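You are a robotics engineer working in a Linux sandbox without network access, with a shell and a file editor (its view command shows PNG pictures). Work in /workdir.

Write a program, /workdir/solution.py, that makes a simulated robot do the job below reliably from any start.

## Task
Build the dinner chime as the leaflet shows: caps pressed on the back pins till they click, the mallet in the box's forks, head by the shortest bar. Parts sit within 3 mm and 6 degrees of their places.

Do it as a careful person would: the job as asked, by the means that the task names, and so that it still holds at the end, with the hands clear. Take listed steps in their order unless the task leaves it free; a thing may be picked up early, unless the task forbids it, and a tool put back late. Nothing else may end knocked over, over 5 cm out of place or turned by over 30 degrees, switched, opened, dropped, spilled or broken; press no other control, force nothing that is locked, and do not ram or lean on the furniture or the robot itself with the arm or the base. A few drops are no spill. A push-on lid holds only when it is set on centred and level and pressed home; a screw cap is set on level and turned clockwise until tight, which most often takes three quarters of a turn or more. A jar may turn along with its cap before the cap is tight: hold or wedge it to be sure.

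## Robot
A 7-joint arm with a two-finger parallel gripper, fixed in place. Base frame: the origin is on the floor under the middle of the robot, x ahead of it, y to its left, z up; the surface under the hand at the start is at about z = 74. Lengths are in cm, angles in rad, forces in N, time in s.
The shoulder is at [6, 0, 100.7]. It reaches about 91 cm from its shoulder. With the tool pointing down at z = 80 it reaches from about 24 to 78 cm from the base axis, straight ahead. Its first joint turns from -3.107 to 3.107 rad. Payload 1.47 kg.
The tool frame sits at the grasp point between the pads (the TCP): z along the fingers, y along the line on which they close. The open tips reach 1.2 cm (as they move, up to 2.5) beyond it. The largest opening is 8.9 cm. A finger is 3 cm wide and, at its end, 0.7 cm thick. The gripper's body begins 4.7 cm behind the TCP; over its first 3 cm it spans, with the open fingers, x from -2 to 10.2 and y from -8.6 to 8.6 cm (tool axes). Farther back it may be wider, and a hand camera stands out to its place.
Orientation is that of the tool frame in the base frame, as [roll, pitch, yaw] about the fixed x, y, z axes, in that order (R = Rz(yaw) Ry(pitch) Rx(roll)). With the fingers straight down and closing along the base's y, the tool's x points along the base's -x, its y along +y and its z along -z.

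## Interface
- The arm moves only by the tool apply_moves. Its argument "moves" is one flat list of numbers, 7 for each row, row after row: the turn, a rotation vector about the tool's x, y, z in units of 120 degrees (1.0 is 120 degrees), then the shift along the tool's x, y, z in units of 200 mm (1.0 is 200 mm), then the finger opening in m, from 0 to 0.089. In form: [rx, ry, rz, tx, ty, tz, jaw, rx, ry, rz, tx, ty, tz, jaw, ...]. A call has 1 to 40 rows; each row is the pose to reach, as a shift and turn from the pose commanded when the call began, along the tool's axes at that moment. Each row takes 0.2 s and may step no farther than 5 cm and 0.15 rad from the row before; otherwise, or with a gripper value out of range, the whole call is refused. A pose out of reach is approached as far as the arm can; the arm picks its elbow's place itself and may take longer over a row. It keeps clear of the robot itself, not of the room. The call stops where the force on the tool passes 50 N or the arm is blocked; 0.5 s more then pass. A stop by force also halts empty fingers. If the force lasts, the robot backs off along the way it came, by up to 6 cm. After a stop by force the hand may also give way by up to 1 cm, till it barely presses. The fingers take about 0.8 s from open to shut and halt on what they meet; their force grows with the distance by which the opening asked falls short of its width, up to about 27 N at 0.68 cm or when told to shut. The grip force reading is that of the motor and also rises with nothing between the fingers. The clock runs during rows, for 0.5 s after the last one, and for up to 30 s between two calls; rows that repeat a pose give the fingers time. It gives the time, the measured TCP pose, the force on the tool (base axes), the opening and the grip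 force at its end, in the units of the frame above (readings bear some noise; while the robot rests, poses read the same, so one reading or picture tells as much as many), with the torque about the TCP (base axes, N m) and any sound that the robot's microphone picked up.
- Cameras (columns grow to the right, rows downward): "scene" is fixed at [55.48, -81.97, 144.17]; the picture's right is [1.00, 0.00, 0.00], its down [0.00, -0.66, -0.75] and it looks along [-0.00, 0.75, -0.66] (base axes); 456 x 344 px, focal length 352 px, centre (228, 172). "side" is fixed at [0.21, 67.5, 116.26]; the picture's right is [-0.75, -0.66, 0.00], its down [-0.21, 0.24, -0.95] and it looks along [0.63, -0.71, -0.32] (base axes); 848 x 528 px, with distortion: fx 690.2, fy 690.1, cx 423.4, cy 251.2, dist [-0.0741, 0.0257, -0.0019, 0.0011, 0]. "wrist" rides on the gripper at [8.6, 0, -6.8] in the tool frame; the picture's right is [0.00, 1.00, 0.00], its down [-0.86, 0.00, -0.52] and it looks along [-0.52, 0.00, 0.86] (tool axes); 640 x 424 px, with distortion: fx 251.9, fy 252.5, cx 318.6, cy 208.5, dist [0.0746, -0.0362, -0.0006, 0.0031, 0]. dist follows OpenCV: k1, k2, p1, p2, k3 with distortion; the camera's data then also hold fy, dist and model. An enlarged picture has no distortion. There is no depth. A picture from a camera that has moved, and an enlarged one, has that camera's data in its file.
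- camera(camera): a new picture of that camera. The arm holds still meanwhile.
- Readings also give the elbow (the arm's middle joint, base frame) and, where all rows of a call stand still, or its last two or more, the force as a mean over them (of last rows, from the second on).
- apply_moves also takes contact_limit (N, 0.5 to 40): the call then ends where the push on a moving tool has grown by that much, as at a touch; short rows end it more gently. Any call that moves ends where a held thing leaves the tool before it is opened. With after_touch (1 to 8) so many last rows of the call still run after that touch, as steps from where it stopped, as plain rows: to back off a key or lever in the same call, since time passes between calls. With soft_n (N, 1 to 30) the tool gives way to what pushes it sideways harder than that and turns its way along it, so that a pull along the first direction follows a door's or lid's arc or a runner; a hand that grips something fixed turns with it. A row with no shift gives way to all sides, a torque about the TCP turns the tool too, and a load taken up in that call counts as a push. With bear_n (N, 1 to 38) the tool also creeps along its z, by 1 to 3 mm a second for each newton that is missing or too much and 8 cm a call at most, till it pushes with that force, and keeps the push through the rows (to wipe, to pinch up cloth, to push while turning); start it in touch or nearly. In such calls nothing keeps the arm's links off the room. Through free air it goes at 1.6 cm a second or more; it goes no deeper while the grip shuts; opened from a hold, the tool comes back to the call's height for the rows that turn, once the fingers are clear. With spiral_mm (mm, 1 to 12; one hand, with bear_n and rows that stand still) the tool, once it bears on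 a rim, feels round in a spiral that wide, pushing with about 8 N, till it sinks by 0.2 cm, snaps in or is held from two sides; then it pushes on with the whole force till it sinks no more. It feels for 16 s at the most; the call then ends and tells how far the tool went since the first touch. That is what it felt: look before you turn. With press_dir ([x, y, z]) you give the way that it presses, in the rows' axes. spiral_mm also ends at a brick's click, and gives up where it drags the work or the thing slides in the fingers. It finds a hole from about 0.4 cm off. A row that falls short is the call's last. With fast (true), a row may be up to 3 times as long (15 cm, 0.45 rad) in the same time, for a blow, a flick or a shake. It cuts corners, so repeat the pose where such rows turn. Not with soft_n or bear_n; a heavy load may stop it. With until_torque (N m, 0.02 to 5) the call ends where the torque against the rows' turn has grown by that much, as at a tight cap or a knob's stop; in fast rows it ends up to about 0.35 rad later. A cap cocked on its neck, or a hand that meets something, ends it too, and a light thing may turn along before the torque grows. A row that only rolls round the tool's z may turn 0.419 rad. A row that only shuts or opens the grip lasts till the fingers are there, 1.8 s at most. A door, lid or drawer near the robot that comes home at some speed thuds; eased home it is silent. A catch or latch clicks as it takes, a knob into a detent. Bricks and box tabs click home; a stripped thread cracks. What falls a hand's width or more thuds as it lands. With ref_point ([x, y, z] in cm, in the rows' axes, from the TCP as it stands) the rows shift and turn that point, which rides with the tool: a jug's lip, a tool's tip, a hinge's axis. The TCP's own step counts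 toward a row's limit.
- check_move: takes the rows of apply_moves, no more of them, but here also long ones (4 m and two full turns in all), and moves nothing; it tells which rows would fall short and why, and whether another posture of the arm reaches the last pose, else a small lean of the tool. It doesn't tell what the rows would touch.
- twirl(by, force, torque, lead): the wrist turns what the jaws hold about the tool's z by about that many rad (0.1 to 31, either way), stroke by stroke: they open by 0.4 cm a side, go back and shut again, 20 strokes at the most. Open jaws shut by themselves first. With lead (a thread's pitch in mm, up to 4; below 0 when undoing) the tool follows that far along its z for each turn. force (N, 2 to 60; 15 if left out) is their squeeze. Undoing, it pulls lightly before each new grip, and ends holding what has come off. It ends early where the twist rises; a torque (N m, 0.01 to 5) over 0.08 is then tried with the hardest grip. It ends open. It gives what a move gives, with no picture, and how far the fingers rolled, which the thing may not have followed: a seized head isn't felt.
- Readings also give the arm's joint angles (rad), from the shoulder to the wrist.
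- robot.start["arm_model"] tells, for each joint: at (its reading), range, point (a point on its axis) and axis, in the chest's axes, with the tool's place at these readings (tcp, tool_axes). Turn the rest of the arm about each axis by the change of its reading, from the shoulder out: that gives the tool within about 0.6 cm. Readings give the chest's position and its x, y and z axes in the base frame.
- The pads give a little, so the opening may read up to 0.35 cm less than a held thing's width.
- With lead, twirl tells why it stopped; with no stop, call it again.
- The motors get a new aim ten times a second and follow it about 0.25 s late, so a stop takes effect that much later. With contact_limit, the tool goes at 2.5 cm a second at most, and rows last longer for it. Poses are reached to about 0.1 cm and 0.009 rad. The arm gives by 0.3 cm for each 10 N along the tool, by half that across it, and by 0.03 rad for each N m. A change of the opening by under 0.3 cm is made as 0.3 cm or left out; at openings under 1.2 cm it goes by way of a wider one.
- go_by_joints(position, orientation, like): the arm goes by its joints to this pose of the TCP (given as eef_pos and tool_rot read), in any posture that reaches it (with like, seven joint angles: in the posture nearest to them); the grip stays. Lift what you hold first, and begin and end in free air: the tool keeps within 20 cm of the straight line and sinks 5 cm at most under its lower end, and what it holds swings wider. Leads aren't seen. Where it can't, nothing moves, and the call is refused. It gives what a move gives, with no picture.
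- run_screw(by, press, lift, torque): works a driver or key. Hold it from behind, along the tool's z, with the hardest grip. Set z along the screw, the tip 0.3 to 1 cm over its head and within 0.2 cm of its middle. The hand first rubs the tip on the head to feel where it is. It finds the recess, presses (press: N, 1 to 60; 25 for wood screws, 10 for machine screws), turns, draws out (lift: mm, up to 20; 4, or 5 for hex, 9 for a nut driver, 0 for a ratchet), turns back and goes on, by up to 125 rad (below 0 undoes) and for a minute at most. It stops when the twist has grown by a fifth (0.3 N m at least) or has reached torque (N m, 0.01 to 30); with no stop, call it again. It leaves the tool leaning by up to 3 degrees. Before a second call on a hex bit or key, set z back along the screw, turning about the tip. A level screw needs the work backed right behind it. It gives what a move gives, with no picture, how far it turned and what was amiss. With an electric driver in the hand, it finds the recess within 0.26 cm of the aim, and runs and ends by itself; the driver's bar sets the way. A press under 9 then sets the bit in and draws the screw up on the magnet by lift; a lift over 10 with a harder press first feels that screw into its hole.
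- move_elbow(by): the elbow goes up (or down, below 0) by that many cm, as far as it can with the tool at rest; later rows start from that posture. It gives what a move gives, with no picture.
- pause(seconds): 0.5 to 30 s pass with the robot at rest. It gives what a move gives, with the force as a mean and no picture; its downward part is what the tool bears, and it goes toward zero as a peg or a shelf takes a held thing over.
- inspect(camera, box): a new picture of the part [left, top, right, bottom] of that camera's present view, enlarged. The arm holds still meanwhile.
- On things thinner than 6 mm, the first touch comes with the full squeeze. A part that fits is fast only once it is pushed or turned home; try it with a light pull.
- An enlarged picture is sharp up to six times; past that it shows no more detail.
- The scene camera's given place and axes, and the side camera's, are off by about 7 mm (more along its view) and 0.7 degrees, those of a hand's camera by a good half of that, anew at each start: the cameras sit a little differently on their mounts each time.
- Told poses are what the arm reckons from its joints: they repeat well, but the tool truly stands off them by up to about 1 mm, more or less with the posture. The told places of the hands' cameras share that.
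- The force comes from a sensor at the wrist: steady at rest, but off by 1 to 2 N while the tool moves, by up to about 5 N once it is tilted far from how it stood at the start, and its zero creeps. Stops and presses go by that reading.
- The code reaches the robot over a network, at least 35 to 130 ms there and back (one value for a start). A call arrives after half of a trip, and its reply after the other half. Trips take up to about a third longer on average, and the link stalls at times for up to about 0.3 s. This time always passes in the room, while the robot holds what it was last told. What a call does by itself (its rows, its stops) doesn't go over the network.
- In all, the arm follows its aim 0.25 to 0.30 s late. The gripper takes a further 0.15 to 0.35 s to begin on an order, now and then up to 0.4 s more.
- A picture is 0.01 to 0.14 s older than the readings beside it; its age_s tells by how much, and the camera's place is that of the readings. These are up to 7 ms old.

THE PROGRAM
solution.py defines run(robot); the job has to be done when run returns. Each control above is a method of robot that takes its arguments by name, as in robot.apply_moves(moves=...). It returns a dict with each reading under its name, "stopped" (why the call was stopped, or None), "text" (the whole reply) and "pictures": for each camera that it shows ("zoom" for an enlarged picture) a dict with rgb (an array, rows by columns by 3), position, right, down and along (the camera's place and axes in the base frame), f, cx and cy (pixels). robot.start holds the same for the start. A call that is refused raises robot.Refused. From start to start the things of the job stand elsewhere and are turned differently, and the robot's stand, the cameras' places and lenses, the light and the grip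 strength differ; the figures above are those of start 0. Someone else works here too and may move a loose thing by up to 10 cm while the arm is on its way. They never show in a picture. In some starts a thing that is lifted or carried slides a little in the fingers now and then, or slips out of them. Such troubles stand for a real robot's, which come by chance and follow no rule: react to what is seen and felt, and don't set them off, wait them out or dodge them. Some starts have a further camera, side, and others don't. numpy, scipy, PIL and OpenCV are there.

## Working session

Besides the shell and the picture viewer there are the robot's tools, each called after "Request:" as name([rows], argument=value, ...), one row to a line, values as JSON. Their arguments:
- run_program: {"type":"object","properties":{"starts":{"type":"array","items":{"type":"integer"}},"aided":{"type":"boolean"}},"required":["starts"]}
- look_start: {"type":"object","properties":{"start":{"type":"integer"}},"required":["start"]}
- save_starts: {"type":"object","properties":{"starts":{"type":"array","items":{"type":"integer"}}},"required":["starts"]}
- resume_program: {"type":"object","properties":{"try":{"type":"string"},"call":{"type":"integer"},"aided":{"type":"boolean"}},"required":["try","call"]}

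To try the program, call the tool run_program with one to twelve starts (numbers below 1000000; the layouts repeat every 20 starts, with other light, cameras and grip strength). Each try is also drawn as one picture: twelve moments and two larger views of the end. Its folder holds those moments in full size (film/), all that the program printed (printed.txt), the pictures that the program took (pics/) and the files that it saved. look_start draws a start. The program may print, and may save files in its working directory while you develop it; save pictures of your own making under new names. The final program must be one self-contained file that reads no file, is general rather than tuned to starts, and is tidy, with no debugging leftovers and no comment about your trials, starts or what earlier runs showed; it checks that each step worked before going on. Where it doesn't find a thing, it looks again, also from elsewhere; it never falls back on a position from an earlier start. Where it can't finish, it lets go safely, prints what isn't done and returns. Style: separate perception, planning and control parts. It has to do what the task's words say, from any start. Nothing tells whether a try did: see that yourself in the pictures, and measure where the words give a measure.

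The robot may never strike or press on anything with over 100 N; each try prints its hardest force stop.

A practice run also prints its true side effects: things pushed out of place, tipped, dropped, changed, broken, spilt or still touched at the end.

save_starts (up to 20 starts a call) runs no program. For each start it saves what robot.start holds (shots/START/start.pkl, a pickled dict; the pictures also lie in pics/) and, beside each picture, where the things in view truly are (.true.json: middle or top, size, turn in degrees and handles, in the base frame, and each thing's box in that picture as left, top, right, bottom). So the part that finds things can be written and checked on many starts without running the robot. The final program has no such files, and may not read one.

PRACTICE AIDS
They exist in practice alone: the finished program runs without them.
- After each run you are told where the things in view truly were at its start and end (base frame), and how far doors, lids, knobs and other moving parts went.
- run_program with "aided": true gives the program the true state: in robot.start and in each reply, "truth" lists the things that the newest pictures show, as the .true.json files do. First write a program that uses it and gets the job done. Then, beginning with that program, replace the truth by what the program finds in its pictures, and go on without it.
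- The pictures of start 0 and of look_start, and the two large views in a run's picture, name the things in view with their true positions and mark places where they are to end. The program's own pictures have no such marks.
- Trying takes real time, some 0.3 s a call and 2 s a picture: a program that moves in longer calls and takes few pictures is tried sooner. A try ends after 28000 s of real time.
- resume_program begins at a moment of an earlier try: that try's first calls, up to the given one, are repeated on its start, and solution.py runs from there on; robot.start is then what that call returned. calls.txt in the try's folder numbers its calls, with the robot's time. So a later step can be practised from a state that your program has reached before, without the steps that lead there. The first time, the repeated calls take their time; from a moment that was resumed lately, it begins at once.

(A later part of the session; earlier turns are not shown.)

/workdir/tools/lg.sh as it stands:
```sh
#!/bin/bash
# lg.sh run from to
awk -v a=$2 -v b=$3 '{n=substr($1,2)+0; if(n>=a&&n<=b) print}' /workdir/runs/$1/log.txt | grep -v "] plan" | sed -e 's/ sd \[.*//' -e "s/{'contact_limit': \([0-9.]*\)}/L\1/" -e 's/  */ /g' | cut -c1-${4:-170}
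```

```bash
cd /workdir && tools/lg.sh 033_start307 218 320 230 | head -170; cat src/60_job.py
```

```text
[218 350s] apply 6 [58.62, 0.77, 86.96] F [0.6, -0.2, 0.0] o 2.55 g 0.0 J 1.8 2.1 0.8 0.8 0.3 e122 
[218 350s] ===== mallet table_z 73.96
[218 350s] -- take
[219 355s] apply 18 [54.28, -27.24, 86.94] F [0.1, -0.3, -0.2] o 4.36 g 0.0 J 1.7 1.8 1.0 1.3 1.6 e116 
[220 355s] update 220 m20(53.0 -27.7 q0.80) n 1
[221 359s] apply 15 L6.0 [54.4, -27.09, 80.51] F [0.4, 0.0, -0.2] o 2.35 g 0.0 J 1.8 1.8 1.1 1.2 1.6 e113 
[222 359s] update 222 m20(53.1 -27.7 q0.78) n 1
[223 360s] apply 2 L6.0 [54.5, -27.15, 80.06] F [0.4, -0.2, 0.2] o 2.35 g 0.1 J 1.8 1.8 1.1 1.2 1.6 e113 
[224 362s] apply 8 L4.0 [54.46, -27.14, 77.85] F [0.4, -0.5, -0.1] o 2.35 g 0.1 J 1.9 1.8 1.2 1.2 1.6 e112 
[225 364s] apply 1 [54.44, -27.15, 77.85] F [0.3, -0.1, -0.5] o 1.03 g 28.0 J 1.9 1.8 1.2 1.2 1.6 e112 
[226 365s] apply 5 L10.0 [54.44, -27.11, 80.31] F [0.2, -0.1, -0.6] o 1.03 g 28.0 J 1.8 1.8 1.1 1.2 1.6 e113 
[226 365s] -- seat
[227 366s] apply 3 [54.48, -27.09, 86.95] F [0.5, 0.0, -0.6] o 1.03 g 27.6 J 1.7 1.7 1.0 1.3 1.7 e116 
[228 371s] apply 18 [64.39, 1.16, 86.86] F [0.3, 0.1, 0.1] o 1.03 g 28.1 J 2.0 1.6 0.8 1.2 0.4 e119 
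[229 374s] apply 12 [64.17, 17.37, 86.92] F [0.3, -0.2, -0.5] o 1.03 g 27.8 J 2.2 1.5 0.7 1.2 -0.2 e119 
[230 374s] in_hand mallet (1.49 -0.02 1.31|-180.0 -0.0 179.7) <0.01 -0.02 0.00|-0.0 0.0 0.3> sup 1.00 seen 0.28 err 0.41
[230 374s] TRUE mallet in tool [ 1.64 -0.04 1.31] est-true [-0.14 -0.03 0. ] tilt 1 est 0.1
[230 374s] fit_box box (66.54 6.45 78.36|-0.0 0.0 -175.6) <0.04 0.12 -0.00|-0.0 0.0 -0.0> sup 0.89 seen 0.38 err 0.62
[231 377s] apply 9 L6.0 [64.15, 17.25, 83.42] F [0.2, -0.1, -0.3] o 1.03 g 28.3 J 2.2 1.6 0.7 1.1 -0.2 e118 
[232 377s] in_hand mallet (-0.83 -0.08 2.56|179.9 -10.8 -179.7) <2.32 -0.07 -1.25|-0.1 10.8 -0.6> sup 0.75 seen 0.39 err 0.49
[232 377s] TRUE mallet in tool [1.65 0.04 1.3 ] est-true [-2.48 -0.09 -1.27] tilt 1 est 11.0
[232 377s] fit_box box (66.58 6.51 78.41|-0.0 0.0 -175.7) <-0.04 -0.05 0.05|-0.0 0.0 -0.1> sup 0.89 seen 0.29 err 0.81
[233 379s] apply 2 [64.19, 17.14, 86.97] F [0.0, 0.1, -0.2] o 1.03 g 27.5 J 2.2 1.5 0.7 1.2 -0.2 e119 
[234 381s] apply 4 [67.05, 17.48, 86.96] F [0.0, 0.2, -0.5] o 1.03 g 27.9 J 2.3 1.0 0.7 1.6 -0.1 e113 
[235 381s] in_hand mallet (-1.71 -0.13 2.88|179.8 -11.6 -179.3) <0.93 -0.05 -0.15|0.0 0.8 -0.3> sup 0.72 seen 0.42 err 0.53
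[235 381s] TRUE mallet in tool [ 1.56 -0.01 1.32] est-true [-3.51 -0.16 -0.92] tilt 11 est 0.8
[235 381s] fit_box box (66.55 6.48 78.37|-0.0 0.0 -175.5) <0.03 0.03 0.01|-0.0 0.0 0.2> sup 0.86 seen 0.42 err 0.53
[236 384s] apply 8 L6.0 [67.94, 17.42, 84.58] F [0.5, -0.4, -0.3] o 1.03 g 28.1 J 2.3 0.9 0.7 1.6 -0.1 e111 
[237 384s] in_hand mallet (-2.18 -0.11 2.33|179.8 -7.7 -179.5) <0.34 0.02 0.64|-0.0 -3.9 0.1> sup 0.72 seen 0.40 err 0.65
[237 384s] TRUE mallet in tool [ 1.56 -0.02 1.27] est-true [-3.87 -0.26 -0.27] tilt 12 est 4.1
[237 384s] fit_box box (66.58 6.52 78.41|-0.0 0.0 -175.3) <-0.04 -0.04 0.05|-0.0 0.0 0.2> sup 0.80 seen 0.39 err 0.62
[238 387s] apply 5 [68.14, 17.59, 84.04] F [0.1, -0.1, -0.3] o 1.03 g 27.4 J 2.3 1.1 0.7 1.4 -0.1 e113 
[239 390s] apply 11 L4.0 [68.2, 17.54, 82.26] F [0.0, -0.3, 1.1] o 1.03 g 28.3 J 2.3 1.1 0.7 1.4 -0.1 e112 stopped in row 11: TOUCH
[240 391s] apply 1 [68.13, 17.5, 82.28] F [0.3, 0.1, -0.3] o 2.11 g 0.1 J 2.3 1.1 0.7 1.4 -0.1 e112 
[241 393s] apply 7 [68.13, 17.51, 86.97] F [0.3, -0.2, -0.2] o 2.16 g 0.0 J 2.2 1.0 0.7 1.5 -0.1 e113 
[241 393s] -- true_up_mallet
[241 393s] -- confirm
[242 398s] apply 19 [66.17, 11.86, 94.05] F [0.3, -0.1, -0.1] o 8.89 g 0.1 J 2.4 1.4 0.7 1.4 -1.9 e122 
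[243 398s] fit_box box (66.55 6.53 78.41|-0.0 0.0 -175.6) <0.03 -0.01 0.05|-0.0 0.0 -0.2> sup 0.84 seen 0.66 err 0.51
[243 398s] sight_seated mallet (66.43 17.60 80.33|0.0 -0.0 -0.4) <0.75 0.18 0.00|0.0 -0.0 -0.4> sup 0.67 seen 0.77 err 0.32
[244 402s] apply 19 [68.16, 17.58, 86.92] F [0.0, -0.1, 0.1] o 2.44 g 0.1 J 2.3 1.0 0.7 1.5 -0.1 e113 
[245 406s] apply 12 L4.0 [68.24, 17.53, 82.29] F [0.0, 0.1, -0.1] o 2.44 g 0.1 J 2.3 1.1 0.8 1.4 -0.1 e112 
[246 407s] apply 1 [68.25, 17.54, 82.3] F [0.1, 0.3, 0.0] o 1.08 g 27.4 J 2.3 1.1 0.8 1.4 -0.1 e112 
[247 409s] apply 7 [67.76, 17.56, 82.62] F [6.4, 0.8, -1.1] o 1.08 g 27.9 J 2.3 1.1 0.8 1.4 -0.2 e112 
[248 411s] apply 4 L4.0 [67.71, 17.55, 82.67] F [4.0, 1.0, -1.2] o 1.08 g 28.0 J 2.2 1.1 0.8 1.4 -0.2 e113 stopped in row 4: TOUCH
[249 412s] apply 1 [67.71, 17.55, 82.67] F [0.0, -0.2, -0.3] o 2.09 g 0.1 J 2.2 1.1 0.8 1.4 -0.2 e113 
[250 414s] apply 7 [67.51, 17.47, 86.94] F [-0.1, -0.1, -0.4] o 2.09 g 0.1 J 2.2 1.1 0.7 1.5 -0.1 e114 
[250 414s] -- confirm
[251 419s] apply 19 [66.14, 11.88, 94.06] F [0.1, -0.1, 0.1] o 8.84 g 0.1 J 2.4 1.4 0.7 1.4 -1.9 e122 
[252 419s] fit_box box (66.25 6.48 78.39|-0.0 0.0 -174.6) <0.31 0.02 0.03|-0.0 0.0 0.9> sup 0.85 seen 0.66 err 0.50
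[252 419s] sight_seated mallet (66.00 17.40 80.31|0.0 -0.0 0.8) <0.81 0.04 0.00|0.0 -0.0 0.8> sup 0.65 seen 0.76 err 0.29
[253 424s] apply 19 [67.22, 17.58, 86.97] F [0.0, 0.1, -0.3] o 2.53 g 0.1 J 2.2 1.1 0.7 1.5 -0.2 e114 
[254 426s] apply 11 L4.0 [67.18, 17.53, 82.68] F [0.1, -0.3, -0.2] o 2.53 g 0.1 J 2.2 1.2 0.8 1.4 -0.2 e113 
[255 428s] apply 1 [67.19, 17.5, 82.67] F [0.2, -0.2, 0.0] o 1.08 g 27.8 J 2.2 1.2 0.8 1.4 -0.2 e113 
[256 430s] apply 7 [66.74, 17.43, 83.17] F [7.3, 0.6, 0.0] o 1.08 g 28.0 J 2.2 1.2 0.7 1.4 -0.2 e114 
[257 431s] apply 4 L4.0 [66.76, 17.53, 82.63] F [6.7, 1.8, 2.5] o 1.08 g 28.1 J 2.2 1.2 0.7 1.3 -0.2 e114 
[258 433s] apply 1 [66.77, 17.53, 82.64] F [0.1, 0.4, 0.2] o 2.09 g 0.0 J 2.2 1.2 0.7 1.3 -0.2 e114 
[259 435s] apply 7 [66.45, 17.47, 86.54] F [0.2, 0.0, -0.4] o 2.09 g 0.1 J 2.2 1.2 0.7 1.4 -0.2 e115 
[259 435s] -- confirm
[260 436s] apply 1 [66.45, 17.48, 86.99] F [0.1, 0.1, -0.3] o 2.09 g 0.1 J 2.2 1.2 0.7 1.5 -0.2 e115 
[261 440s] apply 19 [65.66, 11.81, 94.15] F [0.2, 0.2, 0.0] o 8.84 g 0.1 J 2.4 1.5 0.7 1.3 -1.9 e123 
[262 440s] fit_box box (66.07 6.48 78.38|-0.0 0.0 -173.9) <0.18 -0.02 0.02|-0.0 0.0 0.7> sup 0.84 seen 0.66 err 0.47
[262 440s] sight_seated mallet (65.33 17.36 80.30|0.0 -0.0 0.2) <0.45 0.02 0.00|0.0 -0.0 0.2> sup 0.62 seen 0.78 err 0.25
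[263 445s] apply 19 [66.44, 17.62, 86.92] F [0.1, -0.2, -0.4] o 2.44 g 0.0 J 2.2 1.2 0.7 1.4 -0.2 e115 
[264 448s] apply 11 L4.0 [66.45, 17.53, 82.64] F [0.5, -0.1, -0.1] o 2.44 g 0.0 J 2.2 1.3 0.8 1.3 -0.2 e114 
[265 449s] apply 1 [66.44, 17.54, 82.63] F [0.3, 0.0, -0.1] o 1.08 g 27.5 J 2.2 1.3 0.8 1.3 -0.2 e114 
[266 451s] apply 5 [66.34, 17.46, 83.13] F [6.9, 1.0, 0.1] o 1.08 g 27.7 J 2.2 1.3 0.7 1.3 -0.2 e114 
[267 452s] apply 4 L4.0 [66.35, 17.51, 82.63] F [0.8, 0.5, 0.1] o 1.08 g 28.2 J 2.2 1.3 0.8 1.3 -0.2 e114 stopped in row 4: TOUCH
[268 454s] apply 1 [66.34, 17.5, 82.62] F [0.1, 0.1, -0.2] o 2.05 g 0.0 J 2.2 1.3 0.8 1.3 -0.2 e114 
[269 456s] apply 7 [66.31, 17.52, 87.02] F [0.3, 0.0, -0.7] o 2.09 g 0.3 J 2.2 1.2 0.7 1.4 -0.2 e115 
[269 456s] -- confirm
[270 460s] apply 19 [65.47, 11.83, 94.01] F [0.2, 0.0, -0.5] o 8.89 g 0.1 J 2.4 1.5 0.8 1.3 -1.9 e122 
[271 460s] fit_box box (66.03 6.48 78.42|-0.0 0.0 -173.8) <0.04 -0.00 0.06|-0.0 0.0 0.1> sup 0.85 seen 0.66 err 0.48
[271 460s] sight_seated mallet (65.42 17.39 80.34|0.0 -0.0 -0.1) <0.60 0.05 0.00|0.0 -0.0 -0.1> sup 0.63 seen 0.80 err 0.20
[272 465s] apply 19 [66.31, 17.59, 86.94] F [0.2, -0.1, -0.2] o 2.49 g 0.1 J 2.2 1.2 0.7 1.4 -0.2 e115 
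[273 468s] apply 11 L4.0 [66.22, 17.51, 82.62] F [0.3, 0.0, 0.1] o 2.49 g 0.0 J 2.2 1.3 0.8 1.3 -0.2 e114 
[274 469s] apply 1 [66.22, 17.51, 82.62] F [0.2, 0.1, 0.2] o 1.08 g 27.9 J 2.2 1.3 0.8 1.3 -0.2 e114 
[275 471s] apply 6 [65.93, 17.41, 83.2] F [6.8, 1.1, 0.1] o 1.08 g 28.1 J 2.2 1.3 0.8 1.3 -0.2 e115 
[276 473s] apply 4 L4.0 [65.97, 17.5, 82.61] F [6.2, 1.6, 0.7] o 1.08 g 28.0 J 2.2 1.3 0.8 1.3 -0.2 e114 
[277 474s] apply 1 [65.98, 17.5, 82.61] F [0.3, -0.4, -0.6] o 2.09 g 0.1 J 2.2 1.3 0.8 1.3 -0.2 e114 
[278 476s] apply 7 [65.64, 17.42, 86.58] F [0.4, -0.2, -0.4] o 2.09 g 0.0 J 2.2 1.3 0.7 1.4 -0.2 e116 
[278 476s] ===== mallet table_z 73.96
[278 476s] -- examine mallet [64.82 17.34 80.34]
[279 477s] apply 1 [65.63, 17.44, 86.98] F [0.2, -0.1, -0.1] o 2.09 g 0.1 J 2.2 1.3 0.7 1.4 -0.2 e116 
[280 479s] apply 6 [63.58, 7.54, 93.87] F [-0.1, 0.1, -0.3] o 8.89 g 0.0 J 1.9 2.0 0.7 0.8 -0.7 e126 
[282 481s] apply 6 [50.46, 13.21, 93.94] F [0.2, 0.0, -0.2] o 8.89 g 0.0 J 1.2 2.4 0.8 0.7 -0.5 e127 
[284 483s] apply 6 [58.47, 24.79, 93.88] F [0.0, -0.1, -0.3] o 8.89 g 0.0 J 1.8 2.0 0.7 0.7 -0.3 e125 
[285 483s] fit_box box (65.95 6.46 78.43|-0.0 0.0 -173.3) <0.08 0.02 0.07|-0.0 0.0 0.5> sup 0.85 seen 0.53 err 0.52
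[285 483s] lumps [(array([64.55, 17.41, 79.79]), 262), (array([60.46, 33.97, 75.18]), 556), (array([61.74, 4.95, 79.97]), 101), (array([56.59, 5.78, 79.33]), 211)]
[286 485s] apply 3 [58.21, 24.91, 93.46] F [0.1, -0.1, -0.3] o 8.89 g 0.1 J 1.8 2.0 0.7 0.7 -0.3 e125 
[288 487s] apply 6 [50.23, 13.18, 93.4] F [-0.1, 0.1, -0.1] o 8.89 g 0.2 J 1.2 2.4 0.7 0.7 -0.5 e128 
[290 489s] apply 6 [63.32, 7.67, 93.38] F [0.3, 0.0, 0.0] o 8.89 g 0.0 J 2.0 2.0 0.7 0.7 -0.6 e127 
[291 489s] lumps [(array([64.29, 17.38, 79.75]), 222), (array([59.72, 31.83, 75.21]), 360), (array([61.79, 5.03, 80.21]), 85), (array([56.55, 5.96, 79.42]), 261)]
[291 489s] anyhow (69.00 17.88 80.29|0.4 3.5 -173.5) tilt 3 sup 0.92 seen 0.71 err 0.53
[291 489s] TRUE mallet [68.9, 17.8, 80.2] tilt 8 yaw -174.0
[291 489s] -- take
[292 493s] apply 7 [68.75, 17.87, 86.98] F [0.3, 0.0, -0.4] o 4.4 g 0.0 J 2.3 1.1 0.7 1.4 -0.2 e114 
[293 493s] update 293 n 1
[293 493s] follow mallet (68.96 17.87 80.30|0.0 -0.0 0.1) <-0.05 -0.01 0.00|0.0 -0.0 0.1> sup 0.91 seen 0.84 err 0.43
[294 495s] apply 7 L6.0 [68.78, 17.86, 84.58] F [0.2, -0.1, 0.0] o 2.4 g 0.0 J 2.3 1.1 0.7 1.4 -0.2 e113 
[295 495s] update 295 n 1
[295 495s] follow mallet (68.98 17.86 80.30|0.0 0.0 0.0) <0.03 -0.01 0.01|0.0 0.0 0.0> sup 0.92 seen 0.84 err 0.48
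[296 497s] apply 2 L6.0 [68.74, 17.86, 83.96] F [-0.1, -0.3, -0.3] o 2.4 g 0.1 J 2.3 1.1 0.7 1.4 -0.2 e113 
[297 499s] apply 8 L4.0 [68.73, 17.81, 81.8] F [0.1, 0.2, 0.1] o 2.4 g 0.1 J 2.3 1.1 0.8 1.3 -0.2 e112 
[298 500s] apply 1 [68.72, 17.83, 81.82] F [0.2, 0.0, -0.2] o 1.08 g 27.6 J 2.3 1.2 0.8 1.3 -0.2 e112 
[299 502s] apply 5 L10.0 [68.78, 17.84, 84.36] F [0.3, -0.2, -0.4] o 1.08 g 27.8 J 2.3 1.1 0.7 1.4 -0.2 e113 
[299 502s] -- seat
[300 503s] apply 2 [68.73, 17.83, 86.91] F [0.5, 0.2, -0.8] o 1.08 g 27.7 J 2.3 1.1 0.7 1.4 -0.1 e114 
[301 504s] apply 4 [64.52, 17.26, 86.91] F [0.4, -0.3, -0.2] o 1.08 g 28.0 J 2.2 1.3 0.7 1.4 -0.2 e116 
[302 504s] in_hand mallet (-0.47 -0.06 2.33|179.9 -14.6 -179.7) <0.91 -0.06 -0.75|-0.0 6.6 -0.3> sup 0.86 seen 0.35 err 0.47
[302 504s] TRUE mallet in tool [ 0.27 -0.05 1.48] est-true [-0.85 -0.09 -0.74] tilt 6 est 6.5
[302 504s] fit_box box (65.94 6.46 78.37|-0.0 0.0 -173.4) <0.01 -0.01 0.01|-0.0 0.0 -0.1> sup 0.89 seen 0.39 err 0.56
[303 507s] apply 8 L6.0 [65.72, 17.38, 84.33] F [0.2, -0.1, -0.4] o 1.08 g 28.1 J 2.3 1.0 0.7 1.6 -0.1 e112 
[304 507s] in_hand mallet (-0.61 -0.04 1.95|179.9 -11.4 -179.9) <0.05 0.02 0.41|-0.0 -3.2 0.1> sup 0.84 seen 0.37 err 0.49
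[304 507s] TRUE mallet in tool [ 0.26 -0.07 1.49] est-true [-0.95 -0.14 -0.22] tilt 9 est 3.2
[304 507s] fit_box box (65.97 6.52 78.42|-0.0 0.0 -173.2) <-0.03 -0.06 0.06|-0.0 0.0 0.2> sup 0.82 seen 0.33 err 0.64
[305 510s] apply 4 [65.6, 17.47, 83.78] F [0.3, -0.3, -0.1] o 1.08 g 27.2 J 2.3 1.1 0.7 1.5 -0.2 e113 
[306 512s] apply 11 L4.0 [65.61, 17.53, 82.5] F [-1.5, -0.4, -0.1] o 1.08 g 27.3 J 2.3 1.1 0.7 1.5 -0.2 e113 stopped in row 9: TOUCH
[307 513s] apply 1 [65.64, 17.43, 82.51] F [0.2, 0.4, -0.2] o 2.11 g 0.1 J 2.3 1.2 0.7 1.5 -0.2 e113 
[308 516s] apply 7 [65.67, 17.39, 86.91] F [0.4, 0.0, -0.1] o 2.11 g 0.2 J 2.2 1.1 0.7 1.6 -0.2 e114 
[308 516s] -- true_up_mallet
[308 516s] -- confirm
[309 520s] apply 20 [65.26, 11.92, 94.13] F [-0.1, 0.1, -0.1] o 8.89 g 0.1 J 2.4 1.5 0.7 1.4 -1.9 e123 
[310 520s] fit_box box (65.91 6.50 78.39|-0.0 0.0 -173.4) <0.06 0.01 0.03|-0.0 0.0 -0.2> sup 0.87 seen 0.66 err 0.48
[310 520s] sight_seated mallet (65.25 17.40 80.32|-0.0 0.0 -0.1) <0.62 0.05 0.00|-0.0 0.0 -0.1> sup 1.00 seen 0.77 err 0.36
[311 525s] apply 20 [65.61, 17.58, 86.9] F [0.3, -0.2, -0.2] o 2.44 g 0.2 J 2.3 1.1 0.7 1.6 -0.1 e114 
[312 528s] apply 12 L4.0 [65.62, 17.5, 82.5] F [0.1, 0.0, 0.0] o 2.44 g 0.0 J 2.3 1.1 0.7 1.5 -0.2 e113 
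[313 530s] apply 1 [65.62, 17.49, 82.5] F [0.0, 0.2, 0.0] o 1.08 g 28.1 J 2.3 1.1 0.7 1.5 -0.2 e113 
[314 531s] apply 6 [64.97, 17.42, 82.81] F [0.2, 0.2, -0.4] o 1.08 g 28.0 J 2.3 1.2 0.7 1.5 -0.2 e113 
[315 533s] apply 4 L4.0 [64.98, 17.44, 82.49] F [-0.1, 0.0, 0.4] o 1.08 g 28.1 J 2.3 1.2 0.7 1.5 -0.2 e113 stopped in row 4: TOUCH
[316 534s] apply 1 [64.98, 17.44, 82.49] F [-0.2, 0.0, -0.1] o 2.09 g 0.2 J 2.3 1.2 0.7 1.5 -0.2 e113 
[317 536s] apply 7 [64.99, 17.43, 86.92] F [0.4, 0.0, 0.0] o 2.09 g 0.1 J 2.2 1.1 0.7 1.6 -0.2 e114 
[317 536s] -- confirm
[318 541s] apply 20 [65.3, 11.87, 94.08] F [0.2, 0.2, -0.1] o 8.84 g 0.0 J 2.4 1.5 0.7 1.4 -1.9 e123 
[319 541s] fit_box box (65.91 6.48 78.41|-0.0 0.0 -173.4) <0.01 0.02 0.05|-0.0 0.0 0.0> sup 0.91 seen 0.66 err 0.47
[319 541s] sight_seated mallet (64.61 17.34 80.33|-0.0 0.0 0.2) <-0.02 0.01 -0.00|-0.0 0.0 0.2> sup 1.00 seen 0.78 err 0.35
[319 541s] -- check
[320 545s] apply 15 [60.57, 5.91, 97.19] F [-0.1, 0.1, -0.3] o 8.84 g 0.1 J 1.7 2.0 0.5 0.8 -0.3 e128 


# ---------------------------------------------------------------------------------------------------------------------
# The job
# ---------------------------------------------------------------------------------------------------------------------

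TRANSIT_HEIGHT = 13.0
STRAIGHTENING_HEIGHT = 28.0
TOUCH_FORCE = 4.0
WIDE_OPEN = 8.9


class Job:
    def __init__(self, robot):
        self.arm = Arm(robot)
        self.eye = Eye(robot, self.arm)
        self.scene = Scene(leaflet_steps())
        self.grip = None        # the held part's pose in the tool frame
        self.mislaid = []       # (shape, spot) of parts that have to be looked for
        self.disturbed = False  # the fingers have been after a stray among the seated parts

    # Getting about

    @property
    def transit_z(self):
        return self.scene.table_z + TRANSIT_HEIGHT

    def over(self, tool):
        return within_reach(shifted(tool, UP * max(self.transit_z - tool[2, 3], 0.0)))

    def cross_to(self, tool, opening=None):
        """Up clear of everything, then across to over a pose."""
        arm = self.arm
        arm.rise_to(self.transit_z)
        if arm.wrist_over or not arm.travel(self.over(tool), opening):
            arm.straighten(self.scene.table_z + STRAIGHTENING_HEIGHT)
            if not arm.travel(self.over(tool), opening):
                self.scene.shunned.append(tool)
                raise OutOfReach("the arm did not reach a pose")

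    def look_from(self, tool):
        with suppress(OutOfReach):
            self.cross_to(tool, None if self.arm.holding else WIDE_OPEN)
        return self.eye.look()

    def release(self, shape):
< truncated lines 185-243 >
... at hand showed the box; if not, it is looked for from higher up."""
        if self.scene.follow_box(view, screens):
            return True
        scene, before = self.scene, self.scene.box
        for distance, turn in ((30.0, 0.0), (38.0, 0.7), (38.0, -0.7)):
            view = self.look_from(box_view_pose(before, distance, turn, rad(22)))
            if scene.follow_box(view, envelope(self.arm.holding, view.tool @ self.grip) if self.arm.holding else ()):
                if gap_xy(scene.box, before) < 0.5:
                    scene.box_support = max(scene.box_support - 0.08, 0.5)
                return False
        raise Setback("the box is not to be seen")

    # Looking for a part

    def examine(self, shape, spot):
        """Look for a part round a spot from three sides, and note it however it lies."""
        scene = self.scene
        views = [self.look_from(pose) for pose in poses_round(spot)]
        self.find_box_again(views[-1])
        for place in stray_places(scene, shape, views, spot)[:3]:
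            near = []
            for pose in reversed(poses_round(place)):
                view = self.look_from(pose)
                near.append(self.eye.zoom(view, place, 5.0) if shape is CAP else view)
            pose = find_stray(scene, shape, near, place)
            if pose is not None:
                scene.loose.append(Part(shape, pose, strayed=True))
                return

    def find(self, shape):
        """The known parts of this shape, after a look where one was mislaid and, if need be, all over the table."""
        scene = self.scene
        while self.mislaid:
            lost, spot = self.mislaid.pop()
            if len(scene.lying(lost)) < scene.needed(lost):
                self.examine(lost, spot)
        tried = []
        for pose in 2 * [box_view_pose(scene.box, 34.0, 0.0, rad(22)), *search_poses(scene.table_z)]:
            if scene.lying(shape):
                break
            view = self.look_from(pose)
            scene.update(view)
            for spot in scene.unexplained(view, shape):
                if not scene.lying(shape) and sum(np.linalg.norm(spot - other) < 8.0 for other in tried) < 2:
                    tried.append(spot)
                    self.examine(shape, spot)
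        if not scene.lying(shape):
            raise Unfinished(f"no {shape.kind} was found")
        return scene.lying(shape)

    # Taking a part

    def fetch(self, step):
        """Get hold of the step's part in a grip that lets it be seated; tells whether that was needed."""
        scene, fumbles, nudged = self.scene, 0, False
        for _ in range(9):
            parts = self.find(step.shape)
            for part in parts:
                shift, angle = scene.misfit(step, part.pose)
                if step.shape is not CAP and np.linalg.norm(shift) < 0.28 and angle < rad(4):
                    scene.loose.remove(part)
                    return False
            self.disturbed |= any(part.strayed and scene.near_box(part.pose[:3, 3]) for part in parts)
            grasp, part, ready = plan_taking(scene, parts, step, self.arm.turn)
            hemmed_in = grasp and part.strayed and (fumbles >= 2 or grasp.cost > 9.0 and not nudged)
            if grasp is None or hemmed_in and part.shape is not CAP:
                if not self.nudge(part) and grasp is None:
                    raise Setback("the part can be neither gripped nor pushed where it lies")
                fumbles, nudged = 0, True
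            elif not self.take(grasp, part):
                fumbles += 1
            elif ready:
                return True
            else:
                self.put_down()
        raise Setback("the part could not be taken")

    def mislay(self, part):
        if part in self.scene.loose:
            self.scene.loose.remove(part)
        self.mislaid.append((part.shape, part.pose[:3, 3]))

    def take(self, grasp, part):
        """Grip a part and lift it a little; tells whether it was there and is now held."""
        arm, scene = self.arm, self.scene
        on_part = inverse(part.pose) @ grasp.tool

        def tool_at(height):
            return shifted(part.pose @ on_part, UP * height)

        def still_there(closely):
            view = self.eye.look()
            scene.update(view)
            if closely:
                view = self.eye.zoom(view, part.pose[:3, 3], 4.0)
            as_thought = scene.follow(part, view) and not (closely and bore_agreement(view, part.pose) < 0)
            return part in scene.loose and (as_thought or part.strayed)

        self.cross_to(grasp.tool, grasp.opening + 2.0)
        if still_there(part.shape is CAP):
            arm.jaw = grasp.opening
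            if not arm.slide(tool_at(2.8), 2.5, TOUCH_FORCE + 2, rest=2) and still_there(False):
                arm.slide(tool_at(2.2), 2.5, TOUCH_FORCE + 2)
                if arm.slide(tool_at(0.0), 1.5, TOUCH_FORCE):
                    arm.slide(shifted(arm.pose, UP * 0.08), 1.0)
                short = arm.z - tool_at(0.0)[2, 3]
                if short < (0.6 if part.strayed else 0.33) and arm.close_on(part.shape, grasp.width):
                    scene.take_up(part)
                    self.grip = shifted(grasp.grip, -max(short - 0.1, 0.0) * arm.pose[2, :3])
                    if not arm.slide(shifted(arm.pose, UP * 2.5), 2.5, 10.0):
                        return True
                arm.set_jaw(grasp.opening)
        scene.shunned.append(grasp.tool)
        self.mislay(part)
        return False

    def put_down(self):
        """Set the held part down in the open, to be looked at and taken afresh."""
        shape = self.arm.holding
        tool = plan_parking(self.scene, shape, self.grip, self.arm.pose)
        if tool is None:
            raise Unfinished("there is no place to put the part down")
        self.cross_to(tool)
        if not self.arm.slide(shifted(tool, UP * 1.5), 2.5, TOUCH_FORCE):
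            self.arm.slide(shifted(tool, -UP * 0.6), 1.0, 3.0)
        self.mislaid.append((shape, apply(tool, self.grip[:3, 3])))
        if by_faces(shape, self.grip):
            opening, beside, way = plan_toppling(self.scene, shape, self.arm.pose)
            self.arm.set_jaw(opening)
            self.arm.slide(beside, 2.5)
            self.arm.slide(shifted(beside, way), 2.5, 6.0)
        self.release(shape)

    def nudge(self, part):
        """With the shut fingers, rake a part nearer or shove it clear; tells whether there was a way to do so."""
        arm, scene, planned_at = self.arm, self.scene, part.pose
        near = part.shape is not CAP and radius_of(part.pose[:3, 3]) < 70.0
        plan = near and plan_shove(scene, part) or plan_rake(scene, part)
        if plan:
            scene.shunned.append(plan[0])
            self.cross_to(plan[0], 0.0)
            if scene.follow(part, self.eye.look()) or part.strayed:
                behind, beyond = (part.pose @ inverse(planned_at) @ pose for pose in plan)
                way = (beyond - behind)[:3, 3]
                if arm.slide(behind, 2.0, TOUCH_FORCE):
                    arm.slide(shifted(arm.pose, UP * 0.15), 1.0)
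                if arm.z < behind[2, 3] + 0.5:
                    arm.slide(shifted(arm.pose, way), 2.0, 5.0)
                    arm.slide(shifted(arm.pose, UP * 0.5 - 0.8 * unit(way)), 2.0, 5.0)
        self.mislay(part)
        return plan is not None

    # Seating it

    def sight(self, step):
        """Look how the part lies in the hand and where the box stands; tells whether the hand could stay put."""
        view = self.eye.look()
        close = self.eye.zoom(view, apply(view.tool, self.grip[:3, 3]), 4.0) if step.shape is CAP else view
        fit = fit_in_hand(step.shape, self.grip, close)
        if fit.support > 0.4:
            self.grip = inverse(view.tool) @ fit.pose
        return self.find_box_again(view, envelope(step.shape, view.tool @ self.grip))

    def seat(self, step):
        """Bring the held part over its seat, lower it onto the pins or into the forks, and press a cap home."""
        arm, scene = self.arm, self.scene
        seat, misses, clicks = None, 0, arm.clicks

        def tool_at(height):
            return shifted(scene.box @ seat @ inverse(self.grip), UP * height)

        for _ in range(8):
            seat, _ = plan_seating(scene, step, self.grip, arm.turn)
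            if seat is None or misses == 3:
                break
            if gap_xy(arm.pose, tool_at(0.0)) > 1.0 or angle_between(arm.pose, tool_at(0.0)) > 0.1:
                self.cross_to(tool_at(0.0))
                if not self.sight(step) or gap_xy(arm.pose, self.over(tool_at(0.0))) > 2.5:
                    continue
            arm.slide(tool_at(step.entry + 0.6), 2.5, TOUCH_FORCE + 2, rest=2)
            if not self.sight(step) or gap_xy(arm.pose, tool_at(0.0)) > 1.0:
                continue
            arm.slide(tool_at(step.entry + 0.35), 1.0, rest=1)
            arm.slide(tool_at(-0.4), 1.0, TOUCH_FORCE)
            if arm.z > tool_at(0.4)[2, 3]:
                arm.bear_down(6.0, rows=math.ceil(8 * min(arm.z - tool_at(0.0)[2, 3], 3.0)))
            if arm.z > tool_at(0.4)[2, 3]:
                arm.bear_down(6.0, spiral_mm=5)
            if self.press_home(tool_at(0.0), clicks) if step.shape is CAP else arm.z < tool_at(0.6)[2, 3]:
                return
            misses += 1
            arm.rise_to(tool_at(step.entry + 0.6)[2, 3], 2.0)
        raise Setback("it did not go on")

    def press_home(self, seated, clicks):
        """Press the cap ever harder while it stays in line; tells whether there has been a click since this count."""
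        arm, start = self.arm, self.arm.pose
        for force in (8.0, 12.0, 16.0, 20.0, 25.0, 25.0):
            if arm.clicks == clicks and abs(arm.z - seated[2, 3]) < 0.7 and gap_xy(arm.pose, start) < 0.25:
                arm.lower(force * 0.06, 1.0, force)
        return arm.clicks > clicks

    def confirm(self, step, from_above=False):
        """The pose in which a part is seen on its seat, from where the hand is or else from right above, or None."""
        scene = self.scene
        for lean in ([] if from_above else [None]) + [18, 5]:
            view = self.eye.look() if lean is None else self.look_from(seat_view_pose(scene.box, step, rad(lean)))
            pose = scene.sight_seated(step, view) if scene.follow_box(view) else None
            if pose is not None:
                return pose
        return None

    def true_up_mallet(self, step, hand_on_box):
        """The forks do not centre the mallet lengthwise, so it is measured and shifted till it is in place."""
        arm, scene = self.arm, self.scene
        for tolerance in (0.12, 0.12, 0.15, 0.25):
            pose = self.confirm(step, from_above=True)
            if pose is None:
                return False
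            off = scene.misfit(step, pose)[0][0]
            if abs(off) < tolerance:
                return True
            tool = scene.box @ hand_on_box
            self.cross_to(tool, release_opening(MALLET) + 0.4)
            arm.slide(tool, 2.0, TOUCH_FORCE)
            if not arm.close_on(MALLET, MALLET.size[1]):
                self.release(MALLET)
                return False
            arm.slide(shifted(arm.pose, UP * 0.3 - off * scene.box[:3, 0]), 1.0, rest=2)
            arm.lower(0.7, 1.0, TOUCH_FORCE)
            hand_on_box = inverse(scene.box) @ arm.pose
            self.release(MALLET)
        return False

    def reopen(self, step):
        self.scene.done.remove(step)
        self.mislaid.append((step.shape, apply(self.scene.box, step.seat[:3, 3])))

    def place(self, step):
        """One try at a step. A part that is not seen on its seat afterwards counts as mislaid."""
        scene = self.scene
        if not self.fetch(step):
            scene.done.append(step)
            return
        if step.shape is CAP and self.disturbed:
            self.disturbed = False
            if any(other not in scene.done for other in self.check()):
                raise Setback("a bar has come off its pins")
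        self.seat(step)
        hand_on_box = inverse(scene.box) @ self.arm.pose
        self.release(step.shape)
        scene.done.append(step)
        holds = False
        try:
            if step.shape is MALLET:
                holds = self.true_up_mallet(step, hand_on_box)
            else:
                holds = step.shape is CAP or self.confirm(step) is not None
        finally:
            if not holds:
                self.reopen(step)

    def check(self):
        """The steps whose parts are not seen in place from above. Those that can be done over are opened again."""
        scene = self.scene
        view = self.look_from(box_view_pose(scene.box, 28.0, 0.0, rad(18)))
        shown = self.find_box_again(view)
        doubtful = [step for step in scene.done if not shown or scene.sight_seated(step, view) is None]
        doubtful = [step for step in doubtful if self.confirm(step, from_above=True) is None]
        for step in filter(scene.is_free, doubtful):
            self.reopen(step)
        return doubtful

    def build(self):
        """Work through the steps in their order; returns those that are done but not seen in place at the end."""
        scene, tries = self.scene, Counter()
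        while True:
            step = scene.open_steps[0]
            tries[step] += 1
            if tries[step] > 7:
                raise Unfinished(f"the {step.name} could not be seated")
            try:
                if self.arm.holding is not None:
                    self.put_down()
                self.place(step)
            except Dropped as drop:
                print(f"{step.name}: {drop}")
                x, y, _ = apply(self.arm.pose, self.grip[:3, 3])
                self.mislaid.append((drop.shape, np.array([x, y, scene.table_z + 2.0])))
            except Setback as setback:
                print(f"{step.name}: {setback}")
            if not scene.open_steps:
                doubtful = self.check()
                if not scene.open_steps:
                    return doubtful

    def let_go(self):
        """Leave the table safely: put down what is held, and lift the hand clear."""
        try:
            if self.arm.holding is not None:
                self.put_down()
        except (Setback, Unfinished):
            if self.arm.holding is not None:
                self.arm.lower(self.arm.z - self.scene.table_z, 2.0, TOUCH_FORCE)
                self.release(self.arm.holding)
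        self.arm.rise_to(self.transit_z + 3.0)


def run(robot):
    job = Job(robot)
    try:
        job.survey()
        doubtful = ", ".join(step.name for step in job.build())
        print(f"Not seen in place: {doubtful}" if doubtful else "The dinner chime is built.")
    except (Setback, Unfinished) as reason:
        print(f"Not done ({reason}):", ", ".join(step.name for step in job.scene.open_steps))
        with suppress(Setback):
            job.let_go()
```

```bash
cd /workdir && cat src/20_view.py | sed -n 95,285p; grep -n "def fit_in_hand" -A32 src/*.py; ls runs/033_start307 runs/033_start307/pics | head -30
```

```text
    def pose(self):
        return self.told @ self.mount.error

    @property
    def eye(self):
        return self.pose[:3, 3]

    def project(self, points, pose=None):
        """Pixels and depths of base-frame points."""
        local = apply(inverse(self.pose if pose is None else pose), points)
        depth = local[:, 2]
        x, y = np.clip(local[:, :2] / np.maximum(depth, 1e-3)[:, None], -1.5, 1.5).T
        k1, k2, p1, p2, k3 = self.dist[:5]
        r2 = x * x + y * y
        gain = 1 + r2 * (k1 + r2 * (k2 + r2 * k3))
        bent = np.column_stack([x * gain + 2 * p1 * x * y + p2 * (r2 + 2 * x * x),
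                                y * gain + p1 * (r2 + 2 * y * y) + 2 * p2 * x * y])
        bent[r2 > 2.3] = 9.0
        return bent * np.diag(self.matrix)[:2] + self.matrix[:2, 2], depth

    def on_plane(self, pixels, z):
        """Where the rays through these pixels meet a level plane."""
        flat = cv2.undistortPoints(np.asarray(pixels, np.float64).reshape(-1, 1, 2), self.matrix, self.dist)[:, 0]
        rays = np.column_stack([flat, np.ones(len(flat))]) @ self.pose[:3, :3].T
        return self.eye + rays * ((z - self.eye[2]) / np.minimum(rays[:, 2], -0.05))[:, None]

    def sees(self, points, screens=(), border=4, past_fingers=False):
        """Which base-frame points are in the picture and hidden neither by the fingers nor by the given bodies."""
        pixels, depth = self.project(points)
        height, width = self.rgb.shape[:2]
        seen = (depth > 2) & np.all((pixels >= border) & (pixels <= [width - 1 - border, height - 1 - border]), axis=1)
        for hull in list(screens) + ([] if past_fingers else self.screens):
            seen &= ~behind_hull(self.eye, hull, points)
        return seen

    def sample(self, image, pixels):
        pixels = np.asarray(pixels, np.float32)
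        grid = pixels if pixels.ndim == 3 else pixels[None]
        values = cv2.remap(image, grid[..., 0], grid[..., 1], cv2.INTER_LINEAR, borderMode=cv2.BORDER_REPLICATE)
        return values if pixels.ndim == 3 else values[0]

    def share(self, name, points, screens=()):
        """The mean likeness to a material at those of the points that can be seen, or None if too few can."""
        seen = self.sees(points, screens)
        if seen.sum() < 0.3 * len(points):
            return None
        return float(self.sample(self.shade(name), self.project(points[seen])[0]).mean())

    def plan_map(self, image, z, origin, cell, count):
        """The image laid out on a level plane, with rows along y and columns along x; 0 where it is not seen."""
        ys, xs = np.mgrid[0:count, 0:count] * cell
        points = np.column_stack([xs.ravel() + origin[0], ys.ravel() + origin[1], np.full(xs.size, z)])
        known = self.sees(points).reshape(count, count)
        return self.sample(image, self.project(points)[0].reshape(count, count, 2)) * known


# ---------------------------------------------------------------------------------------------------------------------
# Perception: fitting shapes to their outlines
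# ---------------------------------------------------------------------------------------------------------------------

ON_TABLE = (2.0, 2.0, 0.02, 0.002, 0.002, 0.3)
MOUNT_SPREAD = np.array([0.3, 0.3, 0.6, 0.008, 0.008, 0.008])


@dataclass
class Fit:
    """A pose, with how well the pictures bear it out."""
    pose: np.ndarray
    support: float          # share of the visible outline that was found where the pose puts it
    seen: float             # share of the outline that was visible
    spread: np.ndarray      # how uncertain the pose's six numbers remain
    error: float = 0.0      # of the outline, in pixels


@dataclass
class Match:
    """Outline points of a shape, each with the edge that a view shows near it."""
    view: View
    points: np.ndarray
    edges: np.ndarray
    normals: np.ndarray
    strength: np.ndarray
    worth: np.ndarray       # less where the points crowd in the picture

    def misses(self, pose, mount_error=None):
        """How many pixels each point is off its edge."""
        camera = None if mount_error is None else self.view.told @ mount_error
        return ((self.view.project(apply(pose, self.points), camera)[0] - self.edges) * self.normals).sum(axis=1)

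    def pixels_per_cm(self, pose):
        return self.view.focal / self.view.project(apply(pose, self.points))[1]


def outline_points(piece, eye):
    """Points along a piece's outline as seen from the eye, and its direction there, both in the piece's frame."""
    corners = piece.points[hull_seen_from(eye, piece.points)]
    steps = np.roll(corners, -1, axis=0) - corners
    lengths = np.linalg.norm(steps, axis=1)
    ends = np.cumsum(lengths)
    marks = np.arange(piece.spacing / 2, ends[-1], piece.spacing)
    edge = np.searchsorted(ends, marks)
    points = corners[edge] + steps[edge] * (1 - (ends[edge] - marks) / lengths[edge])[:, None]
    keep = points[:, 2] > piece.points[:, 2].max() - 1e-6 if piece.top_only else np.ones(len(points), bool)
    return points[keep], (steps[edge] / lengths[edge, None])[keep]


def find_edges(view, shade, pixels, normals, reach):
    """Along each normal, the offset in pixels of the best step from the shade to anything else, and its strength."""
    half = math.ceil(reach.max()) + 4
    offsets = np.arange(-2 * half, 2 * half + 1) / 2
    grid = pixels[:, None] + normals[:, None] * offsets[None, :, None]
    colour, likeness = view.sample(view.smooth, grid), view.sample(view.shade(shade), grid)
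    step = np.linalg.norm(colour[:, 6:-2] - colour[:, 2:-6], axis=2)
    inside, outside, offsets = likeness[:, :-8], likeness[:, 8:], offsets[4:-4]
    peak = np.zeros(step.shape, bool)
    peak[:, 1:-1] = (step[:, 1:-1] >= step[:, :-2]) & (step[:, 1:-1] > step[:, 2:])
    strength = np.minimum(step, 3.0) / 3.0 * (0.2 + 0.8 * inside) * (1 - 0.8 * outside) * peak
    strength *= np.abs(offsets) <= reach[:, None]
    best = np.clip(np.argmax(strength * np.exp(-0.5 * (offsets / reach[:, None]) ** 2), axis=1), 1, len(offsets) - 2)
    rows = np.arange(len(best))
    before, at, after = step[rows, best - 1], step[rows, best], step[rows, best + 1]
    shift = np.clip(0.5 * (before - after) / np.minimum(before - 2 * at + after, -1e-6), -0.5, 0.5)
    return offsets[best] + shift / 2, strength[rows, best]


def match_outline(shape, pose, view, reach_cm, screens, past_fingers):
    """The outline points of the shape that the view shows (or None), and how many there are in all."""
    eye = apply(inverse(pose), view.eye)
    found, total = [], 0
    for piece in shape.pieces:
        points, tangents = outline_points(piece, eye)
        total += len(points)
        others = [apply(pose, other.points) for other in shape.pieces
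                  if other is not piece and other.shade != "hole" and other.layer >= piece.layer]
        seen = view.sees(apply(pose, points), list(screens) + others, past_fingers=past_fingers)
        if not seen.any():
            continue
        points, tangents = points[seen], tangents[seen]
        pixels, depth = view.project(apply(pose, points))
        along = view.project(apply(pose, points + 0.05 * tangents))[0] - pixels
        scale = np.linalg.norm(along, axis=1) + 1e-9
        normals = np.column_stack([along[:, 1], -along[:, 0]]) / scale[:, None] * (-1 if piece.hollow else 1)
        reach = np.clip(reach_cm * view.focal / depth, 2.0, 40.0)
        offset, strength = find_edges(view, piece.shade, pixels, normals, reach)
        worth = np.minimum(scale / 0.05 * piece.spacing / 3.0, 1.0)
        found.append((points, pixels + normals * offset[:, None], normals, strength, worth))
    return (Match(view, *map(np.concatenate, zip(*found))) if found else None), total


def fit_shape(shape, guess, views, freedom=ON_TABLE, reaches=(0.8, 0.4, 0.2, 0.1), screens=(), mount=None,
              past_fingers=False):
    """Move the shape till its outline meets the edges in the views.

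    `freedom` is how far it may plausibly be from the guess, in its own frame. With `mount`, the way in which the
    camera sits on the hand is fitted too. `past_fingers` is for a thing between the pads, which they cannot hide.
    """
    spread = np.array(freedom, float)
    params = np.zeros(6)
    if mount is not None:
        spread = np.concatenate([spread, MOUNT_SPREAD])
        params = np.concatenate([params, mount.error[:3, 3], turn_between(np.eye(4), mount.error)])

    def misses(matches, values):
        moved, mount_error = guess @ twist(values[:6]), None if mount is None else twist(values[6:])
        return np.concatenate([match.misses(moved, mount_error) for match in matches])

    for reach in reaches:
        pose = guess @ twist(params[:6])
        matches, totals = zip(*(match_outline(shape, pose, view, reach, screens, past_fingers) for view in views))
        matches = list(filter(None, matches))
        if not matches:
            return Fit(guess, 0.0, 0.0, spread[:6])
        strength = np.concatenate([match.strength for match in matches])
        worth = np.concatenate([match.worth for match in matches])
        pixels_per_cm = np.concatenate([match.pixels_per_cm(guess) for match in matches])
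        for narrowing in (1.0, 0.5, 0.3, 0.2):
            miss = misses(matches, params)
            nudged = params + 1e-4 * np.eye(len(params))
            slopes = np.column_stack([misses(matches, values) - miss for values in nudged]) / 1e-4
            tolerance = np.maximum(reach * np.abs(pixels_per_cm) * narrowing, 0.7)
            weight = ramp(strength, 0.03, 0.3) * worth / (1 + (miss / tolerance) ** 2) ** 2
            normal = slopes.T @ (slopes * weight[:, None]) + np.diag(spread ** -2)
            params = params - np.linalg.solve(normal, slopes.T @ (weight * miss) + params / spread ** 2)
        if mount is not None:
            mount.error = twist(params[6:])
    miss = misses(matches, params)
    agrees = (np.abs(miss) < np.maximum(1.3, shape.play * pixels_per_cm)) & (strength > 0.06)
    return Fit(guess @ twist(params[:6]), support=worth[agrees].sum() / worth.sum(), seen=len(miss) / sum(totals),
               spread=np.sqrt(np.diag(np.linalg.inv(normal)))[:6],
               error=np.sqrt(np.mean(miss[agrees] ** 2)) if agrees.any() else 9.0)

src/25_detect.py:142:def fit_in_hand(shape, grip, view):
src/25_detect.py-143-    """The pose of the held part. It is taken to be as high and as level as before unless the view says otherwise."""
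src/25_detect.py-144-    guess, model, is_cap = view.tool @ grip, close_up(shape), shape is CAP
src/25_detect.py-145-
src/25_detect.py-146-    def fit_from(start, reaches=(0.5, 0.3, 0.15, 0.08, 0.04), share=1.0):
src/25_detect.py-147-        return fit_shape(model, start, [view], np.multiply(IN_HAND[shape.kind], share), reaches, past_fingers=is_cap)
src/25_detect.py-148-
src/25_detect.py-149-    def merit(fit):
src/25_detect.py-150-        return fit.support * min(fit.seen / 0.5, 1.0) - 0.3 * fit.error - min(fit.spread[0], 0.2)
src/25_detect.py-151-
src/25_detect.py-152-    kept = fit_from(guess, share=(1, 1, 0.02, 0.2, 0.01, 1))
src/25_detect.py-153-    free = fit_from(kept.pose)
src/25_detect.py-154-    if merit(free) < (0.5 if is_cap else 0.75):
src/25_detect.py-155-        if is_cap:
src/25_detect.py-156-            starts = [guess @ flat_pose(0, 0, -slide) for slide in (0.3, 0.6)]
src/25_detect.py-157-        else:
src/25_detect.py-158-            pad = apply(inverse(grip), UP * 1.5)
src/25_detect.py-159-            starts = [guess @ twist([*pad, 0, tip, 0]) @ twist([slide - pad[0], -pad[1], -pad[2], 0, 0, 0])
src/25_detect.py-160-                      for slide in (-2.0, -1.0, 0.0, 1.0, 2.0) for tip in (-0.3, -0.15, 0.0, 0.15, 0.3)]
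src/25_detect.py-161-        free = max([free] + [fit_from(start, (0.7, 0.3, 0.1, 0.04)) for start in starts], key=merit)
src/25_detect.py-162-    return free if merit(free) > merit(kept) + (0.15 if is_cap else 0.06) else kept
src/25_detect.py-163-
src/25_detect.py-164-
src/25_detect.py-165-def frame_template(yaw, cell):
src/25_detect.py-166-    """Positive just inside the box's outline and negative just outside of it."""
src/25_detect.py-167-    half = math.ceil(21.5 / cell)
src/25_detect.py-168-    ys, xs = np.mgrid[-half:half + 1, -half:half + 1] * cell
src/25_detect.py-169-    u, v = xs * math.cos(yaw) + ys * math.sin(yaw), ys * math.cos(yaw) - xs * math.sin(yaw)
src/25_detect.py-170-    out = np.maximum(np.abs(u) - BOX_SIZE[0] / 2, np.abs(v) - BOX_SIZE[1] / 2)
src/25_detect.py-171-    inner, outer = (out < 0) & (out > -2.0), (out > 0) & (out < 2.0)
src/25_detect.py-172-    return (inner / inner.sum() - outer / outer.sum()).astype(np.float32)
src/25_detect.py-173-
src/25_detect.py-174-
runs/033_start307:
calls.txt
film
film.png
log.txt
pics
printed.txt
solution.py
views.pkl

runs/033_start307/pics:
000_scene.json
000_scene.png
000_side.json
000_side.png
000_wrist.json
000_wrist.png
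004_wrist.json
004_wrist.png
006_wrist.json
006_wrist.png
009_wrist.json
009_wrist.png
011_wrist.json
011_wrist.png
014_wrist.json
014_wrist.png
016_wrist.json
016_wrist.png
019_wrist.json
```

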